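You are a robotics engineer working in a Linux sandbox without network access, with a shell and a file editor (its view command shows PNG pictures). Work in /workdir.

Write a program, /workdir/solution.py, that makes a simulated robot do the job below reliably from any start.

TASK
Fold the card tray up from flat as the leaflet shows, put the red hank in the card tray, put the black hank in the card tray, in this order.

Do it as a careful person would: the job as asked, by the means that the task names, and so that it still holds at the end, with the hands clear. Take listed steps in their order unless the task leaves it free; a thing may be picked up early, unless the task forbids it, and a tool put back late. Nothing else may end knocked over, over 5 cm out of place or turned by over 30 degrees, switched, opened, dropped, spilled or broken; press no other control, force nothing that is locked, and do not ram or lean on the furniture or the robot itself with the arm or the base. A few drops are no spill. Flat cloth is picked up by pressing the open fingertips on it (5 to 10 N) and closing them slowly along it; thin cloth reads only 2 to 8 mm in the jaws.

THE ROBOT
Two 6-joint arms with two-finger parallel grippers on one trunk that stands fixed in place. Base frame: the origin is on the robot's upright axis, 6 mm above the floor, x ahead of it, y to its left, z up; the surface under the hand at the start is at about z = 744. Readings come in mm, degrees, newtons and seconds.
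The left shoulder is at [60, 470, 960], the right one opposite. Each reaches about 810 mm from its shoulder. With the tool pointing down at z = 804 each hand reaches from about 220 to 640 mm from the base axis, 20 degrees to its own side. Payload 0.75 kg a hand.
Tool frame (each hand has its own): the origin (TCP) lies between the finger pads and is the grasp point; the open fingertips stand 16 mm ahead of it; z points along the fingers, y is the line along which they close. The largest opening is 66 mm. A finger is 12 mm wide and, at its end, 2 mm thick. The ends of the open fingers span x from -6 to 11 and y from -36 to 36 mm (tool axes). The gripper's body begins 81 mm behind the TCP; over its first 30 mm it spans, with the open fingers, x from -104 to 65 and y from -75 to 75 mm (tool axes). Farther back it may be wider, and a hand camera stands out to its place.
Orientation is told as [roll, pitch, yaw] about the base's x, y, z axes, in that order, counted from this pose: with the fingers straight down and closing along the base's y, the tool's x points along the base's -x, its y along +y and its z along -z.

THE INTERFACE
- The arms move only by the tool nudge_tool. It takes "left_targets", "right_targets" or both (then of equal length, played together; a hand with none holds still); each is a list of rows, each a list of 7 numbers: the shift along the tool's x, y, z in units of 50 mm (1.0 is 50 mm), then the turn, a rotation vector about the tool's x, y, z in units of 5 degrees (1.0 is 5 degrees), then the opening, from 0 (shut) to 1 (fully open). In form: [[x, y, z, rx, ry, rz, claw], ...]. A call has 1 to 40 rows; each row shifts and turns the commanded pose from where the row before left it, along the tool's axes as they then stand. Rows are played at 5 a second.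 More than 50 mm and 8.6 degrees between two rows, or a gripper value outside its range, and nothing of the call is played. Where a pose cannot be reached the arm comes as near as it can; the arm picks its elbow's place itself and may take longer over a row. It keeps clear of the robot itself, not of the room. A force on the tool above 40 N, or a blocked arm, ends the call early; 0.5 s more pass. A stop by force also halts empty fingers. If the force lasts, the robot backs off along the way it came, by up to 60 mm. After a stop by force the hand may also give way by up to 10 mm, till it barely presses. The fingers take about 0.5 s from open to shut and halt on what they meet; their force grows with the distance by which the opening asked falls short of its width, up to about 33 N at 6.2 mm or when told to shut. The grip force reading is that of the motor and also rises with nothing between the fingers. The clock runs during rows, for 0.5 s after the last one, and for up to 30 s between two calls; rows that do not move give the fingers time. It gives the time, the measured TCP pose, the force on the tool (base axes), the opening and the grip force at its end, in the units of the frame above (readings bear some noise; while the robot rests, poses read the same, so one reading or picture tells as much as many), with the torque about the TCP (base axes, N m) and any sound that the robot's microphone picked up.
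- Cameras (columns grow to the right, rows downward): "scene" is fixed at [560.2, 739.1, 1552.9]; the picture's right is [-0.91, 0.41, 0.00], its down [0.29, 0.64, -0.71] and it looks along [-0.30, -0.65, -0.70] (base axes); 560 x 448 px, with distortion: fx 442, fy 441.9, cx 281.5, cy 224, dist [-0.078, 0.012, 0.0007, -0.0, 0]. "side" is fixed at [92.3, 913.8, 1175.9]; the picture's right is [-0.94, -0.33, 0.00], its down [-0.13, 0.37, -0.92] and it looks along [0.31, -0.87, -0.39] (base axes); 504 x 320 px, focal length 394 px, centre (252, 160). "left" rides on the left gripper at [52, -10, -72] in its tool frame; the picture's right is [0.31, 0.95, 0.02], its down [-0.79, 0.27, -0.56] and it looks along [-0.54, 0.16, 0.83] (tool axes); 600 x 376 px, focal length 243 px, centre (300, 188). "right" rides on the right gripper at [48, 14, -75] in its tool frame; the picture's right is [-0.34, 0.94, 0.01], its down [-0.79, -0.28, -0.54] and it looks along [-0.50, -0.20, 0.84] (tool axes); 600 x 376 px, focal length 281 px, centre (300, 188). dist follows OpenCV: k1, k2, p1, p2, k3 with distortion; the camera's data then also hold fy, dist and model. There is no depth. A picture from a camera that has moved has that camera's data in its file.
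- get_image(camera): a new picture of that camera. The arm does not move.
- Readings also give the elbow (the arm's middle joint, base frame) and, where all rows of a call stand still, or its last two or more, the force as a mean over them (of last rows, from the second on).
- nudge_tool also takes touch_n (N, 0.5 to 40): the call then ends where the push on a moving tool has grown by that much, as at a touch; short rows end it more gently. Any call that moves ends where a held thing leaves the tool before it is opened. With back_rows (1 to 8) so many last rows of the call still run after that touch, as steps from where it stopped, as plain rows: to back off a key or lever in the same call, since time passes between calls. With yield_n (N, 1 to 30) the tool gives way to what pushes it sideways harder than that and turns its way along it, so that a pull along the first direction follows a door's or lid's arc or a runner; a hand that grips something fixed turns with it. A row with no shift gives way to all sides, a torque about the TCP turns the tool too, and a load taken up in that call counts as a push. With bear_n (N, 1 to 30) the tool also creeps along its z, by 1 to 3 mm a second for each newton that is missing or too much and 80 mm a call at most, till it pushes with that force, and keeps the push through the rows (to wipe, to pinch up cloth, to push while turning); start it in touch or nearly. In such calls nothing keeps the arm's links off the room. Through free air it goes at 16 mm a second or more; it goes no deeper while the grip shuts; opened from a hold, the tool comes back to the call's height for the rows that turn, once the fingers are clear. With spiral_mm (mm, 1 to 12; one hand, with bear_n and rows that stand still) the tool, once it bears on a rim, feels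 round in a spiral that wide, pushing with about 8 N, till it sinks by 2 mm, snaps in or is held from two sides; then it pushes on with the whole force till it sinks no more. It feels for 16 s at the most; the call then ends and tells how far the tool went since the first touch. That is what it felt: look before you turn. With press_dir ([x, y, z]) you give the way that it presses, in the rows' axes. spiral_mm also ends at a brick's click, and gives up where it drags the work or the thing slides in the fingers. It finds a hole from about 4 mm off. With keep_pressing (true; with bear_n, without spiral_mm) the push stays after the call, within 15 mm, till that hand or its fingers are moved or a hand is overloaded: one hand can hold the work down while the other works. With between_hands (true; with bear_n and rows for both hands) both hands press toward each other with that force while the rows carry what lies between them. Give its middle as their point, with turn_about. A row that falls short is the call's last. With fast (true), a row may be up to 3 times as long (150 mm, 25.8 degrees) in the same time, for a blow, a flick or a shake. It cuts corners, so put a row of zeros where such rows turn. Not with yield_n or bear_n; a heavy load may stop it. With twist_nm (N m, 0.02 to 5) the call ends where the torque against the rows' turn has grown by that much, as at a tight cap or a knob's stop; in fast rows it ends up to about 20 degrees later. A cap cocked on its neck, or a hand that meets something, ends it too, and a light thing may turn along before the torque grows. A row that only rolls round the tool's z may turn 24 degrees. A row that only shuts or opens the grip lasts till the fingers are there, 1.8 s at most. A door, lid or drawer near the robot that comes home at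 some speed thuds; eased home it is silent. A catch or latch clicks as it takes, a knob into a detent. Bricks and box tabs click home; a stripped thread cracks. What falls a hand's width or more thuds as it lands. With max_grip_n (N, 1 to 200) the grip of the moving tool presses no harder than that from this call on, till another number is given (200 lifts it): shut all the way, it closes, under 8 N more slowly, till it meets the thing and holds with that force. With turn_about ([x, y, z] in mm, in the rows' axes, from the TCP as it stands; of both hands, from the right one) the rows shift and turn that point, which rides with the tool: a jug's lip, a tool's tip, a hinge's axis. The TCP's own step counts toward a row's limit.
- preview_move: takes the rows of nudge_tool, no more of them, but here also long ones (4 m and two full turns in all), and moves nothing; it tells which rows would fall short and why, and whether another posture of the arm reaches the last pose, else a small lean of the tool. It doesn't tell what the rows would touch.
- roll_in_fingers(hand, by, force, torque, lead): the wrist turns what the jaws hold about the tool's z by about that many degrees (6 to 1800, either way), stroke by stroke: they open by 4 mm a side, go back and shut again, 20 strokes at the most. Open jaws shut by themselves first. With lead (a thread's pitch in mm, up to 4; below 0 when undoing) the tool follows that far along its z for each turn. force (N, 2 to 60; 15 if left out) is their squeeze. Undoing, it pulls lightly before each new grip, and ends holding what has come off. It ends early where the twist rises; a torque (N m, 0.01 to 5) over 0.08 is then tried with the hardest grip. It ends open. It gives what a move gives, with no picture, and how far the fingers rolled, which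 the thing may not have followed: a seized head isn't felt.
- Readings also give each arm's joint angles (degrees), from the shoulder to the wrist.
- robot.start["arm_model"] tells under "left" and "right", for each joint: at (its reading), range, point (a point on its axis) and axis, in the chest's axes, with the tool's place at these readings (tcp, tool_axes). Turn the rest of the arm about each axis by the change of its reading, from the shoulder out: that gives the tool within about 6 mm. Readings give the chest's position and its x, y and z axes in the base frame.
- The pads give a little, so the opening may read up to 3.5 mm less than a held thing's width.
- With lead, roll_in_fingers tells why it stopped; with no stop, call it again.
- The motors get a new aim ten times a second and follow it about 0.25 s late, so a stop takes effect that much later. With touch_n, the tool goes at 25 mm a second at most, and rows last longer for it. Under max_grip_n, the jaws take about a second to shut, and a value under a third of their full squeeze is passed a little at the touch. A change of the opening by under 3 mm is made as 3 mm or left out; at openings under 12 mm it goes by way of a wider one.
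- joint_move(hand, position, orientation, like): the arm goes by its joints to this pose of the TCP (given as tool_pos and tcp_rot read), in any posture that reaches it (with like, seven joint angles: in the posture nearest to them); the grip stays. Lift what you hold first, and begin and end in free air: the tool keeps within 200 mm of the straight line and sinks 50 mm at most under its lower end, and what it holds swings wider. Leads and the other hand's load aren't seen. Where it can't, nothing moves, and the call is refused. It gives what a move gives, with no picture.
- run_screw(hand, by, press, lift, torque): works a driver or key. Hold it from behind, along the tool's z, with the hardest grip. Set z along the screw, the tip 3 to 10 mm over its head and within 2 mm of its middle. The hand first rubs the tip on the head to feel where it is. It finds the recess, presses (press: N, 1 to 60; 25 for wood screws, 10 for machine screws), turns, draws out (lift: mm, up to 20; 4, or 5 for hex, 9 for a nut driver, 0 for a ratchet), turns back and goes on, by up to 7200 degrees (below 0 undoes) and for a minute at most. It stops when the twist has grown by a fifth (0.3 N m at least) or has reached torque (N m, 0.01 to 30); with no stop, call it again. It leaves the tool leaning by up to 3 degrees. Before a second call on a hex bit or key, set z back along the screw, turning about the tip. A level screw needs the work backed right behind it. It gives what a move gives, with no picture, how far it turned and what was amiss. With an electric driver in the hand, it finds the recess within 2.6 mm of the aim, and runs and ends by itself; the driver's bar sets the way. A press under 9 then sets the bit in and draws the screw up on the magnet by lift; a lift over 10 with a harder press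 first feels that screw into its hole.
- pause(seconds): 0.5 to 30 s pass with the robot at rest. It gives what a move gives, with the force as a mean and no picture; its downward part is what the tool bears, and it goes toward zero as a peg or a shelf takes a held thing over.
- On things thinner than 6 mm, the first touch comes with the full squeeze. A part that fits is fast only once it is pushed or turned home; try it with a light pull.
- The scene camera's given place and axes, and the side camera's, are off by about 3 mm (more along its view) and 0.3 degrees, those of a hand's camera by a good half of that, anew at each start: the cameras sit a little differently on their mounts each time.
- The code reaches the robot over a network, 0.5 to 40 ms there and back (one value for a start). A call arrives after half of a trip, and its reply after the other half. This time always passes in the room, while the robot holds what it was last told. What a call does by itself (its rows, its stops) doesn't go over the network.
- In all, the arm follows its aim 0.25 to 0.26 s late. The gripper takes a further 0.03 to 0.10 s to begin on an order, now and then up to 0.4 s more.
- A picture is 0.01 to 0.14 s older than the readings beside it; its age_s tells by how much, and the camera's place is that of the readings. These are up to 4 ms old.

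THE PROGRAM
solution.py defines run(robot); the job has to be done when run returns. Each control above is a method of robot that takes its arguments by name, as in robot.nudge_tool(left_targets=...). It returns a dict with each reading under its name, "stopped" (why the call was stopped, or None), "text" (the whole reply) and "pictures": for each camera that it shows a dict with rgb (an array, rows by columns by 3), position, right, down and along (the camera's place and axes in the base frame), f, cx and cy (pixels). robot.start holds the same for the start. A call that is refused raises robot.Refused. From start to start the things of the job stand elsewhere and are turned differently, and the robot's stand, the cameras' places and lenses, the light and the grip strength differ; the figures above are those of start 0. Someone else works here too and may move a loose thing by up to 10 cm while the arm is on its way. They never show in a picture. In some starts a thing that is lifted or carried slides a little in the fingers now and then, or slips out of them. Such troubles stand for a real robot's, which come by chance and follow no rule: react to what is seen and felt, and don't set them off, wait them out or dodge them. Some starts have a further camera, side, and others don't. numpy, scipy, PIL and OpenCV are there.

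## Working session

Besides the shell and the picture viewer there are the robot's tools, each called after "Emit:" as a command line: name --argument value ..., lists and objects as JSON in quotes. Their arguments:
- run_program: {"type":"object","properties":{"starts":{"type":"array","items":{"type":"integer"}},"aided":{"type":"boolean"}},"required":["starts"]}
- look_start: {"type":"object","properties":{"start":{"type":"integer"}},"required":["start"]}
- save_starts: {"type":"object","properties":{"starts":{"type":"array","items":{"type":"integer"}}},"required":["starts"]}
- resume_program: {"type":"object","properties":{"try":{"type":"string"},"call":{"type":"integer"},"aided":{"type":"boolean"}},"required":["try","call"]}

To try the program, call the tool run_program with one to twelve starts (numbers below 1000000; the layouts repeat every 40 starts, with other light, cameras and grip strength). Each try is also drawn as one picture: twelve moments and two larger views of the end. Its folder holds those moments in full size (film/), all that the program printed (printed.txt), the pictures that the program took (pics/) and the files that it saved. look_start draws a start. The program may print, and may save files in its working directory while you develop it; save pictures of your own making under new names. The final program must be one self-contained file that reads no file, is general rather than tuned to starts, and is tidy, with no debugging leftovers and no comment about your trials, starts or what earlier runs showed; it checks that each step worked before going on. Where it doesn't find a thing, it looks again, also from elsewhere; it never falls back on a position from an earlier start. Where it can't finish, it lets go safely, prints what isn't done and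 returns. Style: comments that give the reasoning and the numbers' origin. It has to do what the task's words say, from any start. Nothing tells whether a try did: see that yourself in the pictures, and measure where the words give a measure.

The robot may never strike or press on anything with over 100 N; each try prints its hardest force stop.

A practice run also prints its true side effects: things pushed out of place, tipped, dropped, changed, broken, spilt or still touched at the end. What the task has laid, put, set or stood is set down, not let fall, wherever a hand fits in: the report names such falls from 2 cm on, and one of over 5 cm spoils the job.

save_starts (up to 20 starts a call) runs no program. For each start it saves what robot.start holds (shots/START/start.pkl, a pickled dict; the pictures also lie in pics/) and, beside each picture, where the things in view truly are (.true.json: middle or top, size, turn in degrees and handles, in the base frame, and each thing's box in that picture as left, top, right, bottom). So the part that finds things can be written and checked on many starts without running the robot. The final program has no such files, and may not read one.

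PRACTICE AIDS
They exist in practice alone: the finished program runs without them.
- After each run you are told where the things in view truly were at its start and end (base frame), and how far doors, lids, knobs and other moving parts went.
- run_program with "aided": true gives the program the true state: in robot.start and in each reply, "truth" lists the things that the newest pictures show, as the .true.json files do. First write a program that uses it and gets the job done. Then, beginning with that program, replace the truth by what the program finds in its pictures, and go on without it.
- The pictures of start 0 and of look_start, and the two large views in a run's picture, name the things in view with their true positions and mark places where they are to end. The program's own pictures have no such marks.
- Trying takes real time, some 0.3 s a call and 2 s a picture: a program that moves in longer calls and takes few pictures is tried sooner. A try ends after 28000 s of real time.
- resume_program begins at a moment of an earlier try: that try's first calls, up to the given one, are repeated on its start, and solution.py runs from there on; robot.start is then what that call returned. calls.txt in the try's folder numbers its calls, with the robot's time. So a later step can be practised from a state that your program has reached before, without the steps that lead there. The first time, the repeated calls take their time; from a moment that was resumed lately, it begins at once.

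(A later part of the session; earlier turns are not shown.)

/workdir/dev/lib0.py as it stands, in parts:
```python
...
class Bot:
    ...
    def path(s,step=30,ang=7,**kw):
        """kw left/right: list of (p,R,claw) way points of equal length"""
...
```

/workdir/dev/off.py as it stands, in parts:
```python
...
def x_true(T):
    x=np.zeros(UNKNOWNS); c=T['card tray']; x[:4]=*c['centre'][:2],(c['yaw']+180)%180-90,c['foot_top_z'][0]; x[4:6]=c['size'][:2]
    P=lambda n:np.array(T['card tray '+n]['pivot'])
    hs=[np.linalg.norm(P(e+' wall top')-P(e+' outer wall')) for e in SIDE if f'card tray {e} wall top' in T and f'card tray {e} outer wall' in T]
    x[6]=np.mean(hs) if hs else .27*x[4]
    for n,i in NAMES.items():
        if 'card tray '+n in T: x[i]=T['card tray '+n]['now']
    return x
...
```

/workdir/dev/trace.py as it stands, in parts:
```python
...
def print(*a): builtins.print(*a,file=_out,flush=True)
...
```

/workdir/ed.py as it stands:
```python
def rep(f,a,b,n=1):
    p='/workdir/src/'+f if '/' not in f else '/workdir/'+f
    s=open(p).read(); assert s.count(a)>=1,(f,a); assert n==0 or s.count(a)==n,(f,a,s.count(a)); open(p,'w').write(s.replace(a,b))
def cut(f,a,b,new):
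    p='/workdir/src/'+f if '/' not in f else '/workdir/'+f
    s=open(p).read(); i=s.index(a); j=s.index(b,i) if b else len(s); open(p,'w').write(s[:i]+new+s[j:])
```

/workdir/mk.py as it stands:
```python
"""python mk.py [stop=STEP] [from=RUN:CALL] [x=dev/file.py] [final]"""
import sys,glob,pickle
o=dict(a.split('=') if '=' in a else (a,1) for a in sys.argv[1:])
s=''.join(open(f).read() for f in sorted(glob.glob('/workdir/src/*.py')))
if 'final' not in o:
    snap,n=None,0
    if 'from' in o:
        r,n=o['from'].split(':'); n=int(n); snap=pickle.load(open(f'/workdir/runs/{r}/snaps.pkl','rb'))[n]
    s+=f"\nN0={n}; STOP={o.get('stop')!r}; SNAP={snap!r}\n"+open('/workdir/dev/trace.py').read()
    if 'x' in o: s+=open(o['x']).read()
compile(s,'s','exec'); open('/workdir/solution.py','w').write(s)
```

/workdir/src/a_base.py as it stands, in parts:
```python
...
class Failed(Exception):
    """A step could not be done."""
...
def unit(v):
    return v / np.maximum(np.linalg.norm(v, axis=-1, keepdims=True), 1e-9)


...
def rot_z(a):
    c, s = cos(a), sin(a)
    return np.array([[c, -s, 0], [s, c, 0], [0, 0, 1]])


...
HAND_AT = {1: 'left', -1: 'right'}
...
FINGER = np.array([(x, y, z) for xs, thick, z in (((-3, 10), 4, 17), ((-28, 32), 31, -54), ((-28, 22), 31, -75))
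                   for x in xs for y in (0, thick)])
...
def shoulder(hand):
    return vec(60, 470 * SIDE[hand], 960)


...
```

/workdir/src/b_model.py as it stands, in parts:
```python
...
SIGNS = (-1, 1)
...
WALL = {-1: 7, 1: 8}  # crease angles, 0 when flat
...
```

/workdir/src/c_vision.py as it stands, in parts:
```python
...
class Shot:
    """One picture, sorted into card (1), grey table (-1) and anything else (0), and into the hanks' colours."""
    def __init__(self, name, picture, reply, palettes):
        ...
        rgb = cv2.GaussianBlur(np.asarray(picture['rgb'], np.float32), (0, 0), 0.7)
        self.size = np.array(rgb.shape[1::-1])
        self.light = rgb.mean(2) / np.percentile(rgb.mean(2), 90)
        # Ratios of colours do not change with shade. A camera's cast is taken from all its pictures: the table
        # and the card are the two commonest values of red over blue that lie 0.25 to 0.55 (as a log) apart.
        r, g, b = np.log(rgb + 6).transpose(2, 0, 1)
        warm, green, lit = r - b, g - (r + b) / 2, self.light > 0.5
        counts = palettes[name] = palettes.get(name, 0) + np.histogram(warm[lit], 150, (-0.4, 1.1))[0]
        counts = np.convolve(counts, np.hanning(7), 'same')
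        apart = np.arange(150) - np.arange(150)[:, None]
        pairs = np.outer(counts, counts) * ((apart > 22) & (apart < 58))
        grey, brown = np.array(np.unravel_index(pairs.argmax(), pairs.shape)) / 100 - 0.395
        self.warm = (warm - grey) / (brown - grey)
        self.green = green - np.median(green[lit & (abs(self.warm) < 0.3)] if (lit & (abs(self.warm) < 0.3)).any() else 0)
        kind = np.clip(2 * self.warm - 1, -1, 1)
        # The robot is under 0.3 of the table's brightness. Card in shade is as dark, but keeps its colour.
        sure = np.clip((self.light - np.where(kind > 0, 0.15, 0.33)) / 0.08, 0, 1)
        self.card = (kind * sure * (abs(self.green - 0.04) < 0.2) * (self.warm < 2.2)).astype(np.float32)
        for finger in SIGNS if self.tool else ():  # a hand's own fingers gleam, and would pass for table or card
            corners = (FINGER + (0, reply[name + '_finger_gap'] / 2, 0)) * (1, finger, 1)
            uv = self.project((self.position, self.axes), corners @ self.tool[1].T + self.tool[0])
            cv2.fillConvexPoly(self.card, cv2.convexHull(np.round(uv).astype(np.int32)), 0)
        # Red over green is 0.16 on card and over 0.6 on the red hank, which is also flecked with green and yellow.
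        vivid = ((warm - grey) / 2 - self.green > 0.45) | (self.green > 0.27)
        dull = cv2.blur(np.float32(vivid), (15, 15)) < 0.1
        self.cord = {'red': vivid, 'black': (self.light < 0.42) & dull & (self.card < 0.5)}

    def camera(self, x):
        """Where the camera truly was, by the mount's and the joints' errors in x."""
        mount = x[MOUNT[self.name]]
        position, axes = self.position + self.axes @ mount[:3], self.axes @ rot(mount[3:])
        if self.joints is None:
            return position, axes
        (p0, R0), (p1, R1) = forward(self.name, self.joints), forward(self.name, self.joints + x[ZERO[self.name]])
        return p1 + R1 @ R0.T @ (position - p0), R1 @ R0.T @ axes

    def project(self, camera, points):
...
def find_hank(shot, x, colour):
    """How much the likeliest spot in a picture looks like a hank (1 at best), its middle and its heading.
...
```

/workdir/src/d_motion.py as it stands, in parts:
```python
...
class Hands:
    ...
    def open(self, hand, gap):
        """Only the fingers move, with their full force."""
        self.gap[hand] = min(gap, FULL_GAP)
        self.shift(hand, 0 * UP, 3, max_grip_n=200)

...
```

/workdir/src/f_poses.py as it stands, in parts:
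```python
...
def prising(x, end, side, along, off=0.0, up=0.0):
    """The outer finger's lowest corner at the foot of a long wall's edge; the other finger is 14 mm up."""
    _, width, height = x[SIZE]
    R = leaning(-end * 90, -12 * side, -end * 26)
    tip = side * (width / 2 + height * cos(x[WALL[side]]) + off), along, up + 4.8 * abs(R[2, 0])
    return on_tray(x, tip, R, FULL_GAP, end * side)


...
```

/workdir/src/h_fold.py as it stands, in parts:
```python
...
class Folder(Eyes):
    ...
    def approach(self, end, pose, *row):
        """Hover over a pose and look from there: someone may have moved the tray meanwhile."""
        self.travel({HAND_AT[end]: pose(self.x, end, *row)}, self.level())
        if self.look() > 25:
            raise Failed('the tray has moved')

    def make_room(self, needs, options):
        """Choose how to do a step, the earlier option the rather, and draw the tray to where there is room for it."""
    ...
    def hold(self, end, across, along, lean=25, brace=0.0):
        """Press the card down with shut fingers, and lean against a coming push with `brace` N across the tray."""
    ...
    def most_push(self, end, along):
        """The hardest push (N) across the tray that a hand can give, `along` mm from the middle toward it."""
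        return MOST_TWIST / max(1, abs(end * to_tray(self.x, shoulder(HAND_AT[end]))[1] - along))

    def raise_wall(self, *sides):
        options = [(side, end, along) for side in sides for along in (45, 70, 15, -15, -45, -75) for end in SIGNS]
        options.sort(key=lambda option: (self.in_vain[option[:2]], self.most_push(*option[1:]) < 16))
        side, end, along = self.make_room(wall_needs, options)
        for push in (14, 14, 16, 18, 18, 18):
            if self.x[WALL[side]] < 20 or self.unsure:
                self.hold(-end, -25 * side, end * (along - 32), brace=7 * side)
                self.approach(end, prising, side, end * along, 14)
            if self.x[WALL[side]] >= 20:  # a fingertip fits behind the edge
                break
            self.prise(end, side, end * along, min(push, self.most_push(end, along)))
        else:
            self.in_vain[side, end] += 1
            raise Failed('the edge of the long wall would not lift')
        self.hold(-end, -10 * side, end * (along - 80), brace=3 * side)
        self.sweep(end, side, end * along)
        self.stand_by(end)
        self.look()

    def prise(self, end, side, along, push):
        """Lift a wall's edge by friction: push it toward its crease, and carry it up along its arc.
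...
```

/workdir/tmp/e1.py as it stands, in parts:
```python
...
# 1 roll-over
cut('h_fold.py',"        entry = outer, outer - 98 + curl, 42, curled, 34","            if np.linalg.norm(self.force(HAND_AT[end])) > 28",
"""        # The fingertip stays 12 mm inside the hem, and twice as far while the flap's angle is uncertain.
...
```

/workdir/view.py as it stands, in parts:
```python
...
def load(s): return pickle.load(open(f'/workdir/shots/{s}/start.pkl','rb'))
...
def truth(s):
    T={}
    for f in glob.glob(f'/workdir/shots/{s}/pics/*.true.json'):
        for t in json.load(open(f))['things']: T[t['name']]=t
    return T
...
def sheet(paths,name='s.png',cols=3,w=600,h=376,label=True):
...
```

```bash
cd /workdir && cat > tmp/hk4.py <<'EOF'
exec(open('/workdir/dev/off.py').read())
S=pickle.load(open('tmp/hk3.pkl','rb'))
res={}
ims=[]
for s in S:
    p=dict(s['pic']); p['rgb']=cv2.imdecode(p['rgb'],1); sh=Shot(s['cam'],p,s['r'],{})
    b=np.unpackbits(s['black'])[:sh.light.size].reshape(sh.light.shape).astype(np.float32)
    own=np.zeros_like(b)
    for finger in SIGNS if sh.tool else ():
        corners=(FINGER+(0,s['r'][s['cam']+'_finger_gap']/2,0))*(1,finger,1)
        uv=sh.project((sh.position,sh.axes),corners@sh.tool[1].T+sh.tool[0]); cv2.fillConvexPoly(own,cv2.convexHull(np.round(uv).astype(np.int32)),1)
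    t=s['t']; dist=np.linalg.norm(sh.position-t['centre']); px=sh.focal[0]/dist
    uv=sh.project(sh.camera(s['x']),np.array(t['centre']))
    inview=(uv>40).all() and (uv<sh.size-40).all() and (dist<380 or s['cam']=='scene')
    V={'now':b,'own':np.where(own>0,.5,b)}
    for mm in (5,8,11):
        k=max(1,int(round(mm*px)))|1
        V[f'close{mm}']=np.where(own>0,.5,cv2.morphologyEx(b,cv2.MORPH_CLOSE,cv2.getStructuringElement(cv2.MORPH_ELLIPSE,(k,k))))
    for n,m in V.items():
        sh.cord['black']=m; sc,mid,h=find_hank(sh,s['x'],'black'); d=(mid-t['centre'][:2])@rot_z(t['yaw'])[:2,:2]
        res.setdefault((s['cam'],n),[]).append((sc,*d,(h-t['yaw']+90)%180-90,inview))
        if n=='now' and inview and s['cam']=='right' and sc<.7 and len(ims)<12: ims+=[p['rgb'],np.dstack([np.uint8(V['close8']*255)]*3)]; print(s['tag'],round(sc,2))
for k,v in res.items():
    v=np.array(v,float); ok=np.hypot(v[:,1],v[:,2])<50
    print(k,'true',np.percentile(v[ok&(v[:,4]>0),0],[0,10,50]).round(2).tolist(),'missed',int((~ok&(v[:,4]>0)).sum()),'false',np.sort(v[~ok,0])[-3:].round(2).tolist(),'err',np.percentile(abs(v[ok&(v[:,4]>0),1:4]),[50,100],axis=0).round(0).tolist())
if ims: sheet(ims,cols=4,w=400,h=250)
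EOF
python tmp/hk4.py
```

```text
1:548 0.68
1:563 0.59
1:568 0.59
1:571 0.61
1:576 0.59
37:622 0.52
('scene', 'now') true [0.48, 0.84, 0.92] missed 8 false [0.57, 0.58, 0.62] err [[4.0, 3.0, 4.0], [28.0, 39.0, 78.0]]
('scene', 'own') true [0.48, 0.84, 0.92] missed 8 false [0.57, 0.58, 0.62] err [[4.0, 3.0, 4.0], [28.0, 39.0, 78.0]]
('scene', 'close5') true [0.48, 0.84, 0.92] missed 8 false [0.55, 0.58, 0.62] err [[4.0, 3.0, 4.0], [47.0, 39.0, 78.0]]
('scene', 'close8') true [0.48, 0.84, 0.92] missed 8 false [0.55, 0.58, 0.62] err [[4.0, 3.0, 4.0], [47.0, 39.0, 78.0]]
('scene', 'close11') true [0.49, 0.79, 0.9] missed 9 false [0.55, 0.58, 0.69] err [[4.0, 2.0, 4.0], [47.0, 10.0, 22.0]]
('right', 'now') true [0.59, 0.72, 0.86] missed 1 false [0.52, 0.52, 0.57] err [[3.0, 3.0, 1.0], [23.0, 8.0, 7.0]]
('right', 'own') true [0.62, 0.72, 0.86] missed 1 false [0.34, 0.37, 0.57] err [[3.0, 3.0, 1.0], [9.0, 8.0, 7.0]]
('right', 'close5') true [0.71, 0.8, 0.89] missed 1 false [0.35, 0.37, 0.61] err [[2.0, 3.0, 1.0], [11.0, 8.0, 6.0]]
('right', 'close8') true [0.75, 0.83, 0.89] missed 1 false [0.35, 0.37, 0.54] err [[3.0, 3.0, 1.0], [11.0, 8.0, 5.0]]
('right', 'close11') true [0.75, 0.85, 0.9] missed 1 false [0.36, 0.37, 0.51] err [[3.0, 3.0, 1.0], [11.0, 8.0, 6.0]]/workdir/src/c_vision.py:27: RuntimeWarning: divide by zero encountered in divide
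  self.warm = (warm - grey) / (brown - grey)
```

View /workdir/tmp/s.png

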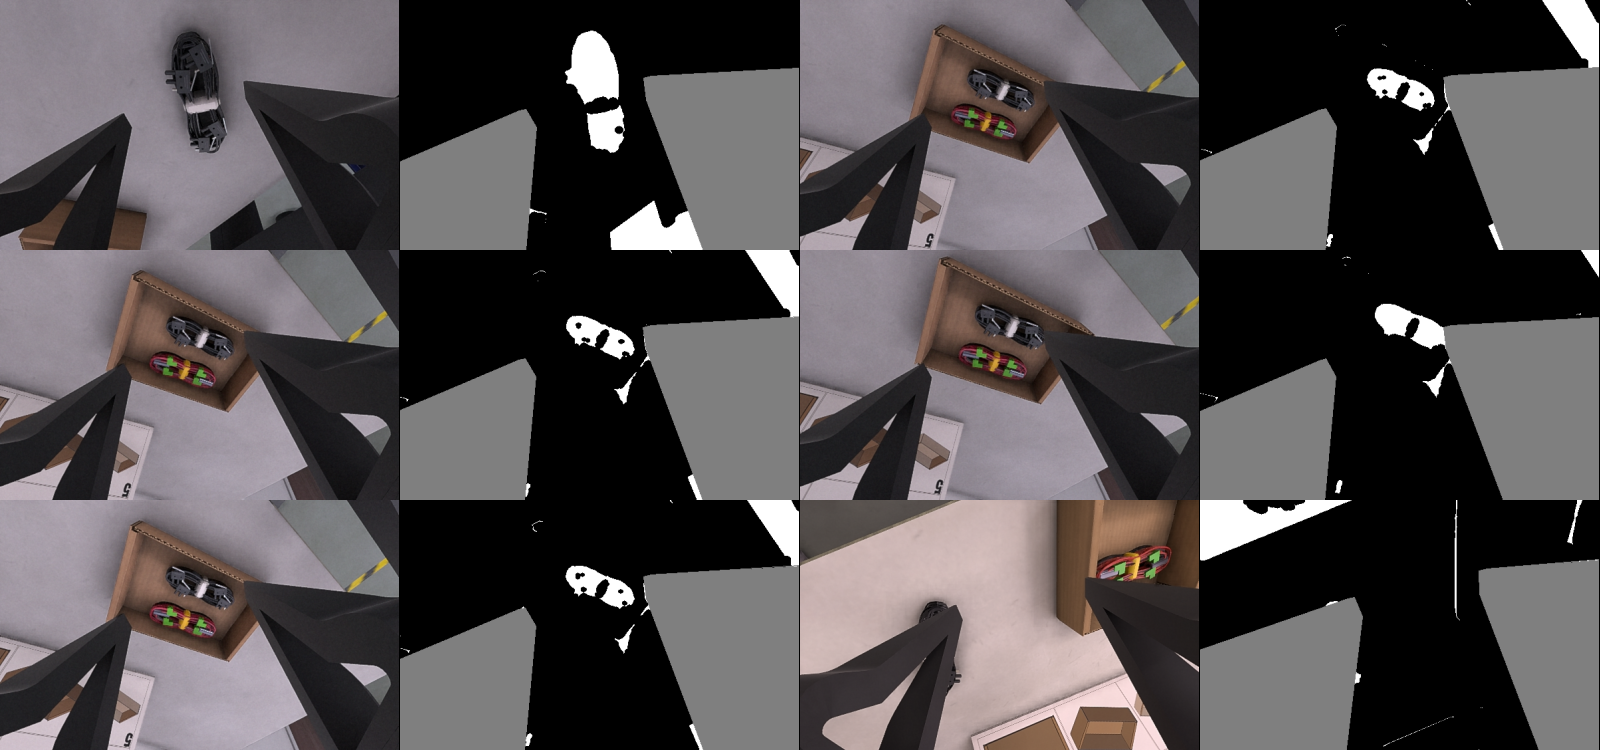

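```bash
cd /workdir && cat > tmp/e2.py <<'EOF'
import sys; sys.path.insert(0,'/workdir')
from ed import *
cut('c_vision.py',"        for finger in SIGNS if self.tool else ():","    def camera(self, x):",
"""        # Red over green is 0.16 on card and over 0.6 on the red hank, which is also flecked with green and yellow.
        vivid = np.float32(((warm - grey) / 2 - self.green > 0.45) | (self.green > 0.27))
        dark = np.float32((self.light < 0.42) & (cv2.blur(vivid, (15, 15)) < 0.1) & (self.card < 0.5))
        if self.tool:
            # From close by, the black hank's plugs gleam. So do the hand's own fingers, which count as unknown.
            dark = cv2.morphologyEx(dark, cv2.MORPH_CLOSE, cv2.getStructuringElement(cv2.MORPH_ELLIPSE, (9, 9)))
            for finger in SIGNS:
                corners = (FINGER + (0, reply[name + '_finger_gap'] / 2, 0)) * (1, finger, 1)
                uv = self.project((self.position, self.axes), corners @ self.tool[1].T + self.tool[0])
                for image, unknown in ((self.card, 0), (vivid, 0.5), (dark, 0.5)):
                    cv2.fillConvexPoly(image, cv2.convexHull(np.round(uv).astype(np.int32)), unknown)
        self.cord = {'red': vivid, 'black': dark}

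""")
rep('c_vision.py',"counts = np.convolve(counts, np.hanning(7), 'same')","counts = np.convolve(counts + 1, np.hanning(7), 'same')")
cut('h_fold.py',"    def raise_wall(self, *sides):","        self.hold(-end, -10 * side",
"""    def raise_wall(self, *sides):
        def drawbacks(side, end, along):  # a push straight along the arm slips most often
            way = unit((prising(self.x, end, side, end * along)[0] - shoulder(HAND_AT[end]))[:2])
            return self.in_vain[side, end], abs(way @ rot_z(self.x[2])[:2, 0]) > 0.9, self.most_push(end, along) < 16

        options = [(side, end, along) for side in sides for along in (45, 70, 15, -15, -45, -75) for end in SIGNS]
        side, end, along = self.make_room(wall_needs, sorted(options, key=lambda option: drawbacks(*option)))
        for push in (14, 14, 16, 18, 18, None):
            if self.x[WALL[side]] < 20 or self.unsure:
                self.hold(-end, -25 * side, end * (along - 32), brace=7 * side)
                self.approach(end, prising, side, end * along, 14)
            if self.x[WALL[side]] >= 20:  # a fingertip fits behind the edge
                break
            if not push:
                self.in_vain[side, end] += self.x[WALL[side]] < 6
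                raise Failed('the edge of the long wall would not lift')
            self.prise(end, side, end * along, min(push, self.most_push(end, along)))
""")
EOF
python tmp/e2.py && python mk.py; python - <<'EOF'
import sys; sys.path.insert(0,'/workdir')
exec(open('/workdir/dev/off.py').read())
for s in range(40):
    T=truth(s); x=x_true(T); print(s,x[:7].round(0).tolist(),[ (np.round(T[c+' hank']['centre'][:2]).tolist(),T[c+' hank']['size'][:2]) for c in ('red','black') if c+' hank' in T])
EOF
```

```text
0 [456.0, -8.0, -8.0, 744.0, 203.0, 144.0, 56.0] [([319.0, 414.0], [126.0, 45.0]), ([429.0, -391.0], [126.0, 45.0])]
1 [444.0, -141.0, 25.0, 754.0, 211.0, 138.0, 52.0] [([561.0, 336.0], [119.0, 43.0]), ([392.0, -393.0], [119.0, 43.0])]
2 [451.0, 11.0, -11.0, 744.0, 199.0, 156.0, 55.0] [([568.0, 321.0], [130.0, 47.0]), ([399.0, -291.0], [130.0, 47.0])]
3 [500.0, -20.0, 2.0, 754.0, 197.0, 154.0, 63.0] [([430.0, 359.0], [121.0, 43.0]), ([469.0, -422.0], [121.0, 43.0])]
4 [372.0, -37.0, -15.0, 740.0, 209.0, 156.0, 63.0] [([441.0, 274.0], [128.0, 46.0]), ([445.0, -446.0], [128.0, 46.0])]
5 [386.0, 10.0, -21.0, 754.0, 223.0, 140.0, 59.0] [([472.0, 378.0], [132.0, 48.0]), ([569.0, -275.0], [132.0, 48.0])]
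6 [424.0, -84.0, 2.0, 740.0, 230.0, 138.0, 57.0] [([310.0, 282.0], [123.0, 44.0]), ([445.0, -429.0], [123.0, 44.0])]
7 [314.0, 37.0, 7.0, 745.0, 227.0, 153.0, 62.0] [([370.0, 412.0], [133.0, 48.0]), ([397.0, -266.0], [133.0, 48.0])]
8 [434.0, -30.0, -8.0, 741.0, 223.0, 141.0, 56.0] [([600.0, 335.0], [125.0, 45.0]), ([386.0, -342.0], [125.0, 45.0])]
9 [413.0, -55.0, 3.0, 757.0, 236.0, 154.0, 55.0] [([595.0, 248.0], [132.0, 47.0]), ([355.0, -402.0], [132.0, 47.0])]
10 [447.0, -6.0, 12.0, 743.0, 216.0, 148.0, 55.0] [([530.0, 353.0], [134.0, 48.0]), ([355.0, -337.0], [134.0, 48.0])]
11 [404.0, -43.0, -5.0, 753.0, 206.0, 150.0, 60.0] [([357.0, 315.0], [129.0, 46.0]), ([472.0, -353.0], [129.0, 46.0])]
12 [413.0, -61.0, -23.0, 756.0, 232.0, 132.0, 52.0] [([601.0, 181.0], [123.0, 44.0]), ([467.0, -437.0], [123.0, 44.0])]
13 [390.0, 18.0, -7.0, 743.0, 222.0, 145.0, 61.0] [([352.0, 407.0], [120.0, 43.0]), ([459.0, -416.0], [120.0, 43.0])]
14 [437.0, -59.0, 5.0, 744.0, 227.0, 151.0, 63.0] [([348.0, 282.0], [126.0, 45.0]), ([562.0, -503.0], [126.0, 45.0])]
15 [398.0, -43.0, 9.0, 751.0, 238.0, 157.0, 60.0] [([393.0, 325.0], [120.0, 43.0]), ([413.0, -367.0], [120.0, 43.0])]
16 [320.0, 69.0, 29.0, 748.0, 213.0, 151.0, 60.0] [([291.0, 380.0], [130.0, 47.0]), ([563.0, -301.0], [130.0, 47.0])]
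17 [344.0, -8.0, 40.0, 754.0, 237.0, 154.0, 58.0] [([491.0, 327.0], [121.0, 43.0]), ([409.0, -349.0], [121.0, 43.0])]
18 [347.0, -134.0, 10.0, 751.0, 205.0, 154.0, 53.0] [([374.0, 262.0], [129.0, 46.0]), ([438.0, -415.0], [129.0, 46.0])]
19 [354.0, -110.0, 8.0, 747.0, 198.0, 154.0, 55.0] [([493.0, 261.0], [130.0, 47.0]), ([389.0, -458.0], [130.0, 47.0])]
20 [374.0, 26.0, 11.0, 754.0, 212.0, 157.0, 58.0] [([332.0, 412.0], [125.0, 45.0]), ([401.0, -311.0], [125.0, 45.0])]
21 [367.0, 19.0, 3.0, 745.0, 233.0, 142.0, 54.0] [([358.0, 352.0], [126.0, 45.0]), ([435.0, -294.0], [126.0, 45.0])]
22 [353.0, -31.0, -13.0, 749.0, 216.0, 146.0, 63.0] [([360.0, 302.0], [139.0, 50.0]), ([367.0, -379.0], [139.0, 50.0])]
23 [385.0, -21.0, 4.0, 756.0, 234.0, 147.0, 53.0] [([388.0, 296.0], [124.0, 45.0]), ([506.0, -379.0], [124.0, 45.0])]
24 [406.0, -26.0, 44.0, 747.0, 211.0, 150.0, 56.0] [([251.0, 288.0], [139.0, 50.0]), ([615.0, -343.0], [139.0, 50.0])]
25 [431.0, -123.0, 20.0, 757.0, 203.0, 147.0, 57.0] [([357.0, 357.0], [126.0, 45.0]), ([325.0, -425.0], [126.0, 45.0])]
26 [422.0, -76.0, 27.0, 753.0, 211.0, 146.0, 56.0] [([533.0, 211.0], [126.0, 45.0]), ([362.0, -522.0], [126.0, 45.0])]
27 [420.0, 13.0, -18.0, 751.0, 204.0, 138.0, 53.0] [([339.0, 376.0], [121.0, 43.0]), ([522.0, -293.0], [121.0, 43.0])]
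28 [359.0, -20.0, -10.0, 749.0, 229.0, 144.0, 60.0] [([423.0, 354.0], [124.0, 45.0]), ([499.0, -344.0], [124.0, 45.0])]
29 [335.0, -168.0, -36.0, 747.0, 200.0, 136.0, 52.0] [([325.0, 216.0], [122.0, 44.0]), ([408.0, -497.0], [122.0, 44.0])]
30 [387.0, -97.0, 17.0, 744.0, 205.0, 151.0, 58.0] [([489.0, 249.0], [121.0, 44.0]), ([518.0, -405.0], [121.0, 44.0])]
31 [402.0, 26.0, -10.0, 753.0, 235.0, 140.0, 58.0] [([381.0, 375.0], [125.0, 45.0]), ([626.0, -270.0], [125.0, 45.0])]
32 [341.0, 25.0, 22.0, 745.0, 238.0, 156.0, 56.0] [([379.0, 324.0], [130.0, 47.0]), ([458.0, -377.0], [130.0, 47.0])]
33 [377.0, -31.0, -30.0, 741.0, 223.0, 143.0, 63.0] [([316.0, 317.0], [122.0, 44.0]), ([325.0, -417.0], [122.0, 44.0])]
34 [448.0, 27.0, 1.0, 743.0, 217.0, 150.0, 58.0] [([483.0, 352.0], [126.0, 45.0]), ([367.0, -321.0], [126.0, 45.0])]
35 [401.0, -117.0, 11.0, 742.0, 217.0, 155.0, 58.0] [([325.0, 247.0], [133.0, 48.0]), ([347.0, -461.0], [133.0, 48.0])]
36 [393.0, 21.0, 6.0, 746.0, 219.0, 151.0, 59.0] [([308.0, 340.0], [124.0, 45.0]), ([362.0, -348.0], [124.0, 45.0])]
37 [484.0, -21.0, -4.0, 753.0, 197.0, 152.0, 54.0] [([398.0, 352.0], [130.0, 47.0]), ([477.0, -306.0], [130.0, 47.0])]
38 [468.0, -5.0, -11.0, 747.0, 206.0, 149.0, 53.0] [([297.0, 305.0], [124.0, 45.0]), ([537.0, -275.0], [124.0, 45.0])]
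39 [400.0, 46.0, -17.0, 743.0, 217.0, 139.0, 56.0] [([403.0, 318.0], [126.0, 45.0]), ([358.0, -275.0], [126.0, 45.0])]
```

Emit:
run_program --starts '[132,142,126,151,148,159,147,138,143,158,124,128]' --aided true

```text
start 132: the program ran to its end; ended at 948 s after 624 calls; force stops 0; side effects: none; picture: runs/057_start132/film.png
truly, at the start (base frame, mm): card tray middle [413.0, -61.0, 757.0], turned -113.0 degrees; red hank middle [601.0, 181.0, 769.0], turned -28.0 degrees; card tray inside top [416.0, -62.0, 759.0], turned -113.0 degrees; black hank middle [468.0, -437.0, 769.0], turned -24.0 degrees; card tray right inner wall middle [333.0, -246.0, 757.0], turned to 0.0 degrees (shut 90.0, open 0.0); card tray right back ear middle [440.0, -227.0, 757.0], turned to 0.0 degrees (shut 90.0, open 0.0); card tray right wall top middle [345.0, -219.0, 757.0], turned to 0.0 degrees (shut 90.0, open 0.0); card tray right outer wall middle [357.0, -192.0, 757.0], turned to 0.0 degrees (shut 90.0, open 0.0); card tray right front ear middle [273.0, -156.0, 757.0], turned to 0.0 degrees (shut 90.0, open 0.0); card tray back wall middle [498.0, -97.0, 757.0], turned to 0.0 degrees (shut 90.0, open 0.0); card tray front wall middle [328.0, -24.0, 757.0], turned to 0.0 degrees (shut 90.0, open 0.0); leaflet middle [742.0, -146.0, 889.0], turned -95.0 degrees
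truly, at the end (base frame, mm): card tray middle [413.0, -16.0, 757.0], turned -98.0 degrees; red hank middle [451.0, 3.0, 772.0], turned -92.0 degrees; card tray inside top [417.0, -17.0, 759.0], turned -98.0 degrees; black hank middle [384.0, -16.0, 772.0], turned -98.0 degrees; card tray right wall top middle [397.0, -128.0, 810.0], turned to 83.4 degrees (shut 90.0, open 0.0); card tray left wall top middle [429.0, 95.0, 810.0], turned to 83.1 degrees (shut 90.0, open 0.0); card tray right outer wall middle [397.0, -131.0, 784.0], turned to 89.5 degrees (shut 90.0, open 0.0); card tray front wall middle [347.0, -7.0, 784.0], turned to 89.4 degrees (shut 90.0, open 0.0); card tray left outer wall middle [429.0, 99.0, 784.0], turned to 89.5 degrees (shut 90.0, open 0.0); card tray left inner wall middle [428.0, 92.0, 785.0], turned to 96.0 degrees (shut 90.0, open 0.0); card tray right inner wall middle [398.0, -124.0, 785.0], turned to 95.8 degrees (shut 90.0, open 0.0)
truly, parts that move: card tray right inner wall turns from 90 (shut) to 0 (open) degrees: 0 at the start, 0 to 110.2 on the way, 95.8 at the end; card tray right back ear turns from 90 (shut) to 0 (open) degrees: 0 at the start, -21.7 to 140.3 on the way, 89.6 at the end; card tray right wall top turns from 90 (shut) to 0 (open) degrees: 0 at the start, 0 to 98 on the way, 83.4 at the end; card tray right outer wall turns from 90 (shut) to 0 (open) degrees: 0 at the start, 0 to 91.8 on the way, 89.5 at the end; card tray right front ear turns from 90 (shut) to 0 (open) degrees: 0 at the start, -14.6 to 141.4 on the way, 89.6 at the end; card tray back wall turns from 90 (shut) to 0 (open) degrees: 0 at the start, 0 to 144 on the way, 89.3 at the end; card tray front wall turns from 90 (shut) to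 0 (open) degrees: 0 at the start, 0 to 141.6 on the way, 89.4 at the end; card tray left front ear turns from 90 (shut) to 0 (open) degrees: 0 at the start, -14.6 to 140.4 on the way, 89.6 at the end

start 142: the program ran to its end; ended at 880 s after 560 calls; force stops 0; side effects: none; picture: runs/057_start142/film.png
truly, at the start (base frame, mm): card tray middle [353.0, -31.0, 750.0], turned -103.0 degrees; red hank middle [360.0, 302.0, 761.0], turned -65.0 degrees; card tray inside top [357.0, -32.0, 752.0], turned -103.0 degrees; black hank middle [367.0, -379.0, 761.0], turned 113.0 degrees; card tray right back ear middle [423.0, -188.0, 750.0], turned to 0.0 degrees (shut 90.0, open 0.0); card tray left front ear middle [283.0, 126.0, 750.0], turned to 0.0 degrees (shut 90.0, open 0.0); card tray left outer wall middle [384.0, 105.0, 750.0], turned to 0.0 degrees (shut 90.0, open 0.0); card tray left wall top middle [392.0, 139.0, 750.0], turned to 0.0 degrees (shut 90.0, open 0.0); leaflet middle [632.0, -124.0, 881.0], turned -96.0 degrees; card tray left inner wall middle [399.0, 172.0, 750.0], turned to 0.0 degrees (shut 90.0, open 0.0); card tray right inner wall middle [307.0, -235.0, 750.0], turned to 0.0 degrees (shut 90.0, open 0.0); card tray right wall top middle [315.0, -201.0, 750.0], turned to 0.0 degrees (shut 90.0, open 0.0); card tray right outer wall middle [323.0, -167.0, 750.0], turned to 0.0 degrees (shut 90.0, open 0.0); card tray front wall middle [252.0, -8.0, 750.0], turned to 0.0 degrees (shut 90.0, open 0.0); card tray left back ear middle [484.0, 80.0, 750.0], turned to 0.0 degrees (shut 90.0, open 0.0); card tray back wall middle [455.0, -54.0, 750.0], turned to -0.0 degrees (shut 90.0, open 0.0)
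truly, at the end (base frame, mm): card tray middle [386.0, -20.0, 750.0], turned -99.0 degrees; red hank middle [421.0, -19.0, 764.0], turned 83.0 degrees; card tray inside top [390.0, -21.0, 752.0], turned -99.0 degrees; black hank middle [354.0, -19.0, 764.0], turned -98.0 degrees; card tray right wall top middle [370.0, -124.0, 813.0], turned to 83.4 degrees (shut 90.0, open 0.0); card tray right outer wall middle [369.0, -127.0, 782.0], turned to 89.6 degrees (shut 90.0, open 0.0); card tray right inner wall middle [370.0, -120.0, 783.0], turned to 95.9 degrees (shut 90.0, open 0.0); leaflet middle [632.0, -124.0, 881.0], turned -96.0 degrees; card tray left wall top middle [401.0, 83.0, 813.0], turned to 83.7 degrees (shut 90.0, open 0.0); card tray left outer wall middle [402.0, 87.0, 782.0], turned to 89.6 degrees (shut 90.0, open 0.0); card tray left inner wall middle [401.0, 80.0, 783.0], turned to 95.6 degrees (shut 90.0, open 0.0)
truly, parts that move: card tray right back ear turns from 90 (shut) to 0 (open) degrees: 0 at the start, -19 to 138.8 on the way, 89.6 at the end; card tray left front ear turns from 90 (shut) to 0 (open) degrees: 0 at the start, -19.4 to 141.8 on the way, 89.6 at the end; card tray left outer wall turns from 90 (shut) to 0 (open) degrees: 0 at the start, 0 to 90.4 on the way, 89.6 at the end; card tray left wall top turns from 90 (shut) to 0 (open) degrees: 0 at the start, 0 to 98.8 on the way, 83.7 at the end; card tray left inner wall turns from 90 (shut) to 0 (open) degrees: 0 at the start, 0 to 109.4 on the way, 95.6 at the end; card tray right inner wall turns from 90 (shut) to 0 (open) degrees: 0 at the start, 0 to 109.8 on the way, 95.9 at the end; card tray right wall top turns from 90 (shut) to 0 (open) degrees: 0 at the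 start, 0 to 98.9 on the way, 83.4 at the end; card tray right outer wall turns from 90 (shut) to 0 (open) degrees: 0 at the start, 0 to 91.3 on the way, 89.6 at the end

start 126: the program ran to its end; ended at 839 s after 546 calls; force stops 0; side effects: none; picture: runs/057_start126/film.png
truly, at the start (base frame, mm): card tray middle [424.0, -84.0, 742.0], turned -88.0 degrees; red hank middle [310.0, 282.0, 753.0], turned 108.0 degrees; card tray inside top [428.0, -83.0, 743.0], turned -88.0 degrees; black hank middle [445.0, -429.0, 753.0], turned -93.0 degrees; card tray left front ear middle [322.0, 55.0, 742.0], turned to 0.0 degrees (shut 90.0, open 0.0); card tray left wall top middle [417.0, 92.0, 742.0], turned to 0.0 degrees (shut 90.0, open 0.0); card tray left outer wall middle [418.0, 60.0, 742.0], turned to 0.0 degrees (shut 90.0, open 0.0); card tray left inner wall middle [415.0, 123.0, 742.0], turned to 0.0 degrees (shut 90.0, open 0.0); card tray right front ear middle [333.0, -230.0, 742.0], turned to 0.0 degrees (shut 90.0, open 0.0); card tray right outer wall middle [430.0, -227.0, 742.0], turned to 0.0 degrees (shut 90.0, open 0.0); card tray right wall top middle [431.0, -259.0, 742.0], turned to 0.0 degrees (shut 90.0, open 0.0); card tray right inner wall middle [432.0, -290.0, 742.0], turned to 0.0 degrees (shut 90.0, open 0.0); card tray front wall middle [326.0, -87.0, 742.0], turned to 0.0 degrees (shut 90.0, open 0.0); card tray left back ear middle [514.0, 63.0, 742.0], turned to 0.0 degrees (shut 90.0, open 0.0); card tray right back ear middle [526.0, -222.0, 742.0], turned to 0.0 degrees (shut 90.0, open 0.0); card tray back wall middle [522.0, -80.0, 742.0], turned to 0.0 degrees (shut 90.0, open 0.0)
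truly, at the end (base frame, mm): card tray middle [394.0, -28.0, 742.0], turned -87.0 degrees; red hank middle [429.0, -27.0, 756.0], turned -87.0 degrees; card tray inside top [398.0, -27.0, 743.0], turned -87.0 degrees; black hank middle [366.0, -33.0, 756.0], turned 94.0 degrees; card tray left wall top middle [389.0, 84.0, 799.0], turned to 83.5 degrees (shut 90.0, open 0.0); card tray left outer wall middle [388.0, 88.0, 770.0], turned to 89.5 degrees (shut 90.0, open 0.0); card tray right wall top middle [400.0, -139.0, 799.0], turned to 81.4 degrees (shut 90.0, open 0.0); card tray right outer wall middle [400.0, -143.0, 770.0], turned to 89.6 degrees (shut 90.0, open 0.0); card tray front wall middle [325.0, -31.0, 770.0], turned to 89.4 degrees (shut 90.0, open 0.0); card tray right inner wall middle [400.0, -136.0, 771.0], turned to 97.8 degrees (shut 90.0, open 0.0)
truly, parts that move: card tray left front ear turns from 90 (shut) to 0 (open) degrees: 0 at the start, -6.7 to 140.9 on the way, 89.6 at the end; card tray left wall top turns from 90 (shut) to 0 (open) degrees: 0 at the start, 0 to 98.5 on the way, 83.5 at the end; card tray left outer wall turns from 90 (shut) to 0 (open) degrees: 0 at the start, -0.4 to 90.5 on the way, 89.5 at the end; card tray left inner wall turns from 90 (shut) to 0 (open) degrees: 0 at the start, 0 to 110.7 on the way, 95.7 at the end; card tray right front ear turns from 90 (shut) to 0 (open) degrees: 0 at the start, -6.7 to 140.7 on the way, 89.6 at the end; card tray right outer wall turns from 90 (shut) to 0 (open) degrees: 0 at the start, 0 to 92.6 on the way, 89.6 at the end; card tray right wall top turns from 90 (shut) to 0 (open) degrees: 0 at the start, 0 to 85.4 on the way, 81.4 at the end; card tray right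 inner wall turns from 90 (shut) to 0 (open) degrees: 0 at the start, 0 to 112.6 on the way, 97.8 at the end

start 151: the program ran to its end; ended at 893 s after 559 calls; force stops 0; side effects: none; picture: runs/057_start151/film.png
truly, at the start (base frame, mm): card tray middle [402.0, 26.0, 755.0], turned -100.0 degrees; red hank middle [381.0, 375.0, 766.0], turned 68.0 degrees; card tray inside top [406.0, 25.0, 756.0], turned -100.0 degrees; black hank middle [626.0, -270.0, 766.0], turned 164.0 degrees; card tray left front ear middle [332.0, 187.0, 755.0], turned to 0.0 degrees (shut 90.0, open 0.0); card tray right front ear middle [280.0, -100.0, 755.0], turned to 0.0 degrees (shut 90.0, open 0.0); card tray left wall top middle [434.0, 203.0, 755.0], turned to 0.0 degrees (shut 90.0, open 0.0); card tray left inner wall middle [440.0, 234.0, 755.0], turned to 0.0 degrees (shut 90.0, open 0.0); card tray left outer wall middle [429.0, 171.0, 755.0], turned to 0.0 degrees (shut 90.0, open 0.0); card tray front wall middle [304.0, 44.0, 755.0], turned to 0.0 degrees (shut 90.0, open 0.0); card tray right outer wall middle [376.0, -119.0, 755.0], turned to 0.0 degrees (shut 90.0, open 0.0); card tray right wall top middle [370.0, -151.0, 755.0], turned to 0.0 degrees (shut 90.0, open 0.0); card tray right inner wall middle [365.0, -182.0, 755.0], turned to 0.0 degrees (shut 90.0, open 0.0); card tray left back ear middle [525.0, 152.0, 755.0], turned to 0.0 degrees (shut 90.0, open 0.0); card tray right back ear middle [473.0, -135.0, 755.0], turned to 0.0 degrees (shut 90.0, open 0.0); card tray back wall middle [500.0, 8.0, 755.0], turned to 0.0 degrees (shut 90.0, open 0.0)
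truly, at the end (base frame, mm): card tray middle [389.0, 7.0, 755.0], turned -89.0 degrees; red hank middle [425.0, 14.0, 769.0], turned -85.0 degrees; card tray inside top [393.0, 7.0, 756.0], turned -89.0 degrees; black hank middle [355.0, -6.0, 769.0], turned -86.0 degrees; card tray right wall top middle [392.0, -108.0, 814.0], turned to 83.2 degrees (shut 90.0, open 0.0); card tray right inner wall middle [392.0, -104.0, 785.0], turned to 96.0 degrees (shut 90.0, open 0.0)
truly, parts that move: card tray left front ear turns from 90 (shut) to 0 (open) degrees: 0 at the start, -18 to 141.7 on the way, 89.6 at the end; card tray right front ear turns from 90 (shut) to 0 (open) degrees: 0 at the start, -18 to 138.9 on the way, 89.6 at the end; card tray left wall top turns from 90 (shut) to 0 (open) degrees: 0 at the start, 0 to 99.6 on the way, 83.6 at the end; card tray left inner wall turns from 90 (shut) to 0 (open) degrees: 0 at the start, 0 to 109.8 on the way, 95.6 at the end; card tray left outer wall turns from 90 (shut) to 0 (open) degrees: 0 at the start, 0 to 90.5 on the way, 89.5 at the end; card tray front wall turns from 90 (shut) to 0 (open) degrees: 0 at the start, 0 to 142.7 on the way, 89.5 at the end; card tray right outer wall turns from 90 (shut) to 0 (open) degrees: 0 at the start, 0 to 92 on the way, 89.6 at the end; card tray right wall top turns from 90 (shut) to 0 (open) degrees: 0 at the start, 0 to 98.4 on the way, 83.2 at the end

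start 148: the program ran to its end; ended at 859 s after 569 calls; force stops 0; side effects: none; picture: runs/057_start148/film.png
truly, at the start (base frame, mm): card tray middle [359.0, -20.0, 750.0], turned -100.0 degrees; red hank middle [423.0, 354.0, 760.0], turned -35.0 degrees; card tray inside top [363.0, -21.0, 752.0], turned -100.0 degrees; black hank middle [499.0, -344.0, 760.0], turned 76.0 degrees; card tray right wall top middle [329.0, -196.0, 750.0], turned to 0.0 degrees (shut 90.0, open 0.0); card tray right outer wall middle [335.0, -163.0, 750.0], turned to 0.0 degrees (shut 90.0, open 0.0); card tray right back ear middle [435.0, -179.0, 750.0], turned to 0.0 degrees (shut 90.0, open 0.0); card tray right inner wall middle [324.0, -229.0, 750.0], turned to 0.0 degrees (shut 90.0, open 0.0); card tray right front ear middle [236.0, -145.0, 750.0], turned to 0.0 degrees (shut 90.0, open 0.0); card tray left front ear middle [284.0, 138.0, 750.0], turned to 0.0 degrees (shut 90.0, open 0.0); card tray left wall top middle [389.0, 156.0, 750.0], turned to 0.0 degrees (shut 90.0, open 0.0); card tray left outer wall middle [383.0, 123.0, 750.0], turned to 0.0 degrees (shut 90.0, open 0.0); card tray back wall middle [460.0, -37.0, 750.0], turned to 0.0 degrees (shut 90.0, open 0.0); card tray left inner wall middle [394.0, 188.0, 750.0], turned to 0.0 degrees (shut 90.0, open 0.0); card tray front wall middle [258.0, -3.0, 750.0], turned to 0.0 degrees (shut 90.0, open 0.0); card tray left back ear middle [483.0, 105.0, 750.0], turned to 0.0 degrees (shut 90.0, open 0.0)
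truly, at the end (base frame, mm): card tray middle [383.0, -10.0, 750.0], turned -98.0 degrees; red hank middle [419.0, -15.0, 763.0], turned -95.0 degrees; card tray inside top [387.0, -11.0, 752.0], turned -98.0 degrees; black hank middle [351.0, -6.0, 763.0], turned -99.0 degrees; card tray left wall top middle [399.0, 100.0, 811.0], turned to 84.0 degrees (shut 90.0, open 0.0); card tray front wall middle [311.0, 0.0, 781.0], turned to 89.3 degrees (shut 90.0, open 0.0); card tray left outer wall middle [399.0, 103.0, 781.0], turned to 89.6 degrees (shut 90.0, open 0.0); card tray left inner wall middle [398.0, 96.0, 782.0], turned to 95.3 degrees (shut 90.0, open 0.0); card tray right wall top middle [367.0, -121.0, 811.0], turned to 83.9 degrees (shut 90.0, open 0.0); card tray right outer wall middle [367.0, -124.0, 781.0], turned to 89.6 degrees (shut 90.0, open 0.0); card tray right inner wall middle [368.0, -117.0, 782.0], turned to 95.3 degrees (shut 90.0, open 0.0)
truly, parts that move: card tray right wall top turns from 90 (shut) to 0 (open) degrees: 0 at the start, 0 to 98.4 on the way, 83.9 at the end; card tray right outer wall turns from 90 (shut) to 0 (open) degrees: 0 at the start, 0 to 91.8 on the way, 89.6 at the end; card tray right back ear turns from 90 (shut) to 0 (open) degrees: 0 at the start, -17 to 138.6 on the way, 89.6 at the end; card tray right inner wall turns from 90 (shut) to 0 (open) degrees: 0 at the start, 0 to 109 on the way, 95.3 at the end; card tray right front ear turns from 90 (shut) to 0 (open) degrees: 0 at the start, -21.3 to 141.3 on the way, 89.6 at the end; card tray left front ear turns from 90 (shut) to 0 (open) degrees: 0 at the start, -21.3 to 141.7 on the way, 89.6 at the end; card tray left wall top turns from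 90 (shut) to 0 (open) degrees: 0 at the start, 0 to 99.7 on the way, 84 at the end; card tray left outer wall turns from 90 (shut) to 0 (open) degrees: 0 at the start, 0 to 90.4 on the way, 89.6 at the end

start 159: the program ran to its end; ended at 840 s after 553 calls; force stops 0; side effects: none; picture: runs/057_start159/film.png
truly, at the start (base frame, mm): card tray middle [400.0, 46.0, 745.0], turned -107.0 degrees; red hank middle [403.0, 318.0, 755.0], turned 30.0 degrees; card tray inside top [403.0, 45.0, 746.0], turned -107.0 degrees; black hank middle [358.0, -275.0, 755.0], turned 19.0 degrees; card tray right front ear middle [268.0, -57.0, 745.0], turned to 0.0 degrees (shut 90.0, open 0.0); card tray right outer wall middle [360.0, -85.0, 745.0], turned to 0.0 degrees (shut 90.0, open 0.0); card tray right wall top middle [351.0, -116.0, 745.0], turned to 0.0 degrees (shut 90.0, open 0.0); card tray right inner wall middle [342.0, -146.0, 745.0], turned to 0.0 degrees (shut 90.0, open 0.0); card tray front wall middle [306.0, 74.0, 745.0], turned to 0.0 degrees (shut 90.0, open 0.0); card tray right back ear middle [453.0, -113.0, 745.0], turned to 0.0 degrees (shut 90.0, open 0.0); card tray back wall middle [493.0, 18.0, 745.0], turned to 0.0 degrees (shut 90.0, open 0.0); card tray left front ear middle [346.0, 204.0, 745.0], turned to 0.0 degrees (shut 90.0, open 0.0); card tray left wall top middle [448.0, 207.0, 745.0], turned to 0.0 degrees (shut 90.0, open 0.0); card tray left inner wall middle [457.0, 237.0, 745.0], turned to 0.0 degrees (shut 90.0, open 0.0); card tray left outer wall middle [439.0, 177.0, 745.0], turned to 0.0 degrees (shut 90.0, open 0.0); card tray left back ear middle [531.0, 149.0, 745.0], turned to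 0.0 degrees (shut 90.0, open 0.0)
truly, at the end (base frame, mm): card tray middle [392.0, 26.0, 745.0], turned -97.0 degrees; red hank middle [425.0, 20.0, 758.0], turned 83.0 degrees; card tray inside top [396.0, 25.0, 746.0], turned -97.0 degrees; black hank middle [360.0, 24.0, 758.0], turned -97.0 degrees; card tray left wall top middle [405.0, 130.0, 802.0], turned to 83.2 degrees (shut 90.0, open 0.0); card tray front wall middle [323.0, 34.0, 773.0], turned to 89.3 degrees (shut 90.0, open 0.0); card tray left outer wall middle [405.0, 134.0, 773.0], turned to 89.5 degrees (shut 90.0, open 0.0); card tray left inner wall middle [404.0, 127.0, 774.0], turned to 96.0 degrees (shut 90.0, open 0.0); card tray right wall top middle [380.0, -79.0, 802.0], turned to 83.1 degrees (shut 90.0, open 0.0); card tray right outer wall middle [380.0, -82.0, 773.0], turned to 89.5 degrees (shut 90.0, open 0.0); card tray right inner wall middle [381.0, -75.0, 774.0], turned to 96.1 degrees (shut 90.0, open 0.0)
truly, parts that move: card tray right front ear turns from 90 (shut) to 0 (open) degrees: 0 at the start, -14.7 to 141 on the way, 89.6 at the end; card tray right outer wall turns from 90 (shut) to 0 (open) degrees: 0 at the start, -0.1 to 92.5 on the way, 89.5 at the end; card tray right wall top turns from 90 (shut) to 0 (open) degrees: 0 at the start, 0 to 98.3 on the way, 83.1 at the end; card tray right inner wall turns from 90 (shut) to 0 (open) degrees: 0 at the start, 0 to 109.6 on the way, 96.1 at the end; card tray front wall turns from 90 (shut) to 0 (open) degrees: 0 at the start, 0 to 141.7 on the way, 89.3 at the end; card tray right back ear turns from 90 (shut) to 0 (open) degrees: 0 at the start, -21.1 to 139.3 on the way, 89.6 at the end; card tray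 back wall turns from 90 (shut) to 0 (open) degrees: 0 at the start, 0 to 143.9 on the way, 89.3 at the end; card tray left front ear turns from 90 (shut) to 0 (open) degrees: 0 at the start, -14.7 to 140.8 on the way, 89.6 at the end

start 147: the program ran to its end; ended at 897 s after 581 calls; force stops 0; side effects: none; picture: runs/057_start147/film.png
truly, at the start (base frame, mm): card tray middle [420.0, 13.0, 752.0], turned -108.0 degrees; red hank middle [339.0, 376.0, 764.0], turned 57.0 degrees; card tray inside top [424.0, 12.0, 754.0], turned -108.0 degrees; black hank middle [522.0, -293.0, 764.0], turned 12.0 degrees; card tray left front ear middle [371.0, 166.0, 752.0], turned to 0.0 degrees (shut 90.0, open 0.0); card tray right front ear middle [290.0, -81.0, 752.0], turned to 0.0 degrees (shut 90.0, open 0.0); card tray left wall top middle [470.0, 164.0, 752.0], turned to 0.0 degrees (shut 90.0, open 0.0); card tray left inner wall middle [479.0, 192.0, 752.0], turned to 0.0 degrees (shut 90.0, open 0.0); card tray left outer wall middle [460.0, 136.0, 752.0], turned to 0.0 degrees (shut 90.0, open 0.0); card tray right wall top middle [371.0, -138.0, 752.0], turned to 0.0 degrees (shut 90.0, open 0.0); card tray right outer wall middle [380.0, -109.0, 752.0], turned to 0.0 degrees (shut 90.0, open 0.0); card tray right inner wall middle [362.0, -166.0, 752.0], turned to 0.0 degrees (shut 90.0, open 0.0); card tray front wall middle [329.0, 43.0, 752.0], turned to 0.0 degrees (shut 90.0, open 0.0); card tray right back ear middle [470.0, -139.0, 752.0], turned to 0.0 degrees (shut 90.0, open 0.0); card tray left back ear middle [550.0, 107.0, 752.0], turned to 0.0 degrees (shut 90.0, open 0.0); card tray back wall middle [511.0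, -16.0, 752.0], turned to 0.0 degrees (shut 90.0, open 0.0)
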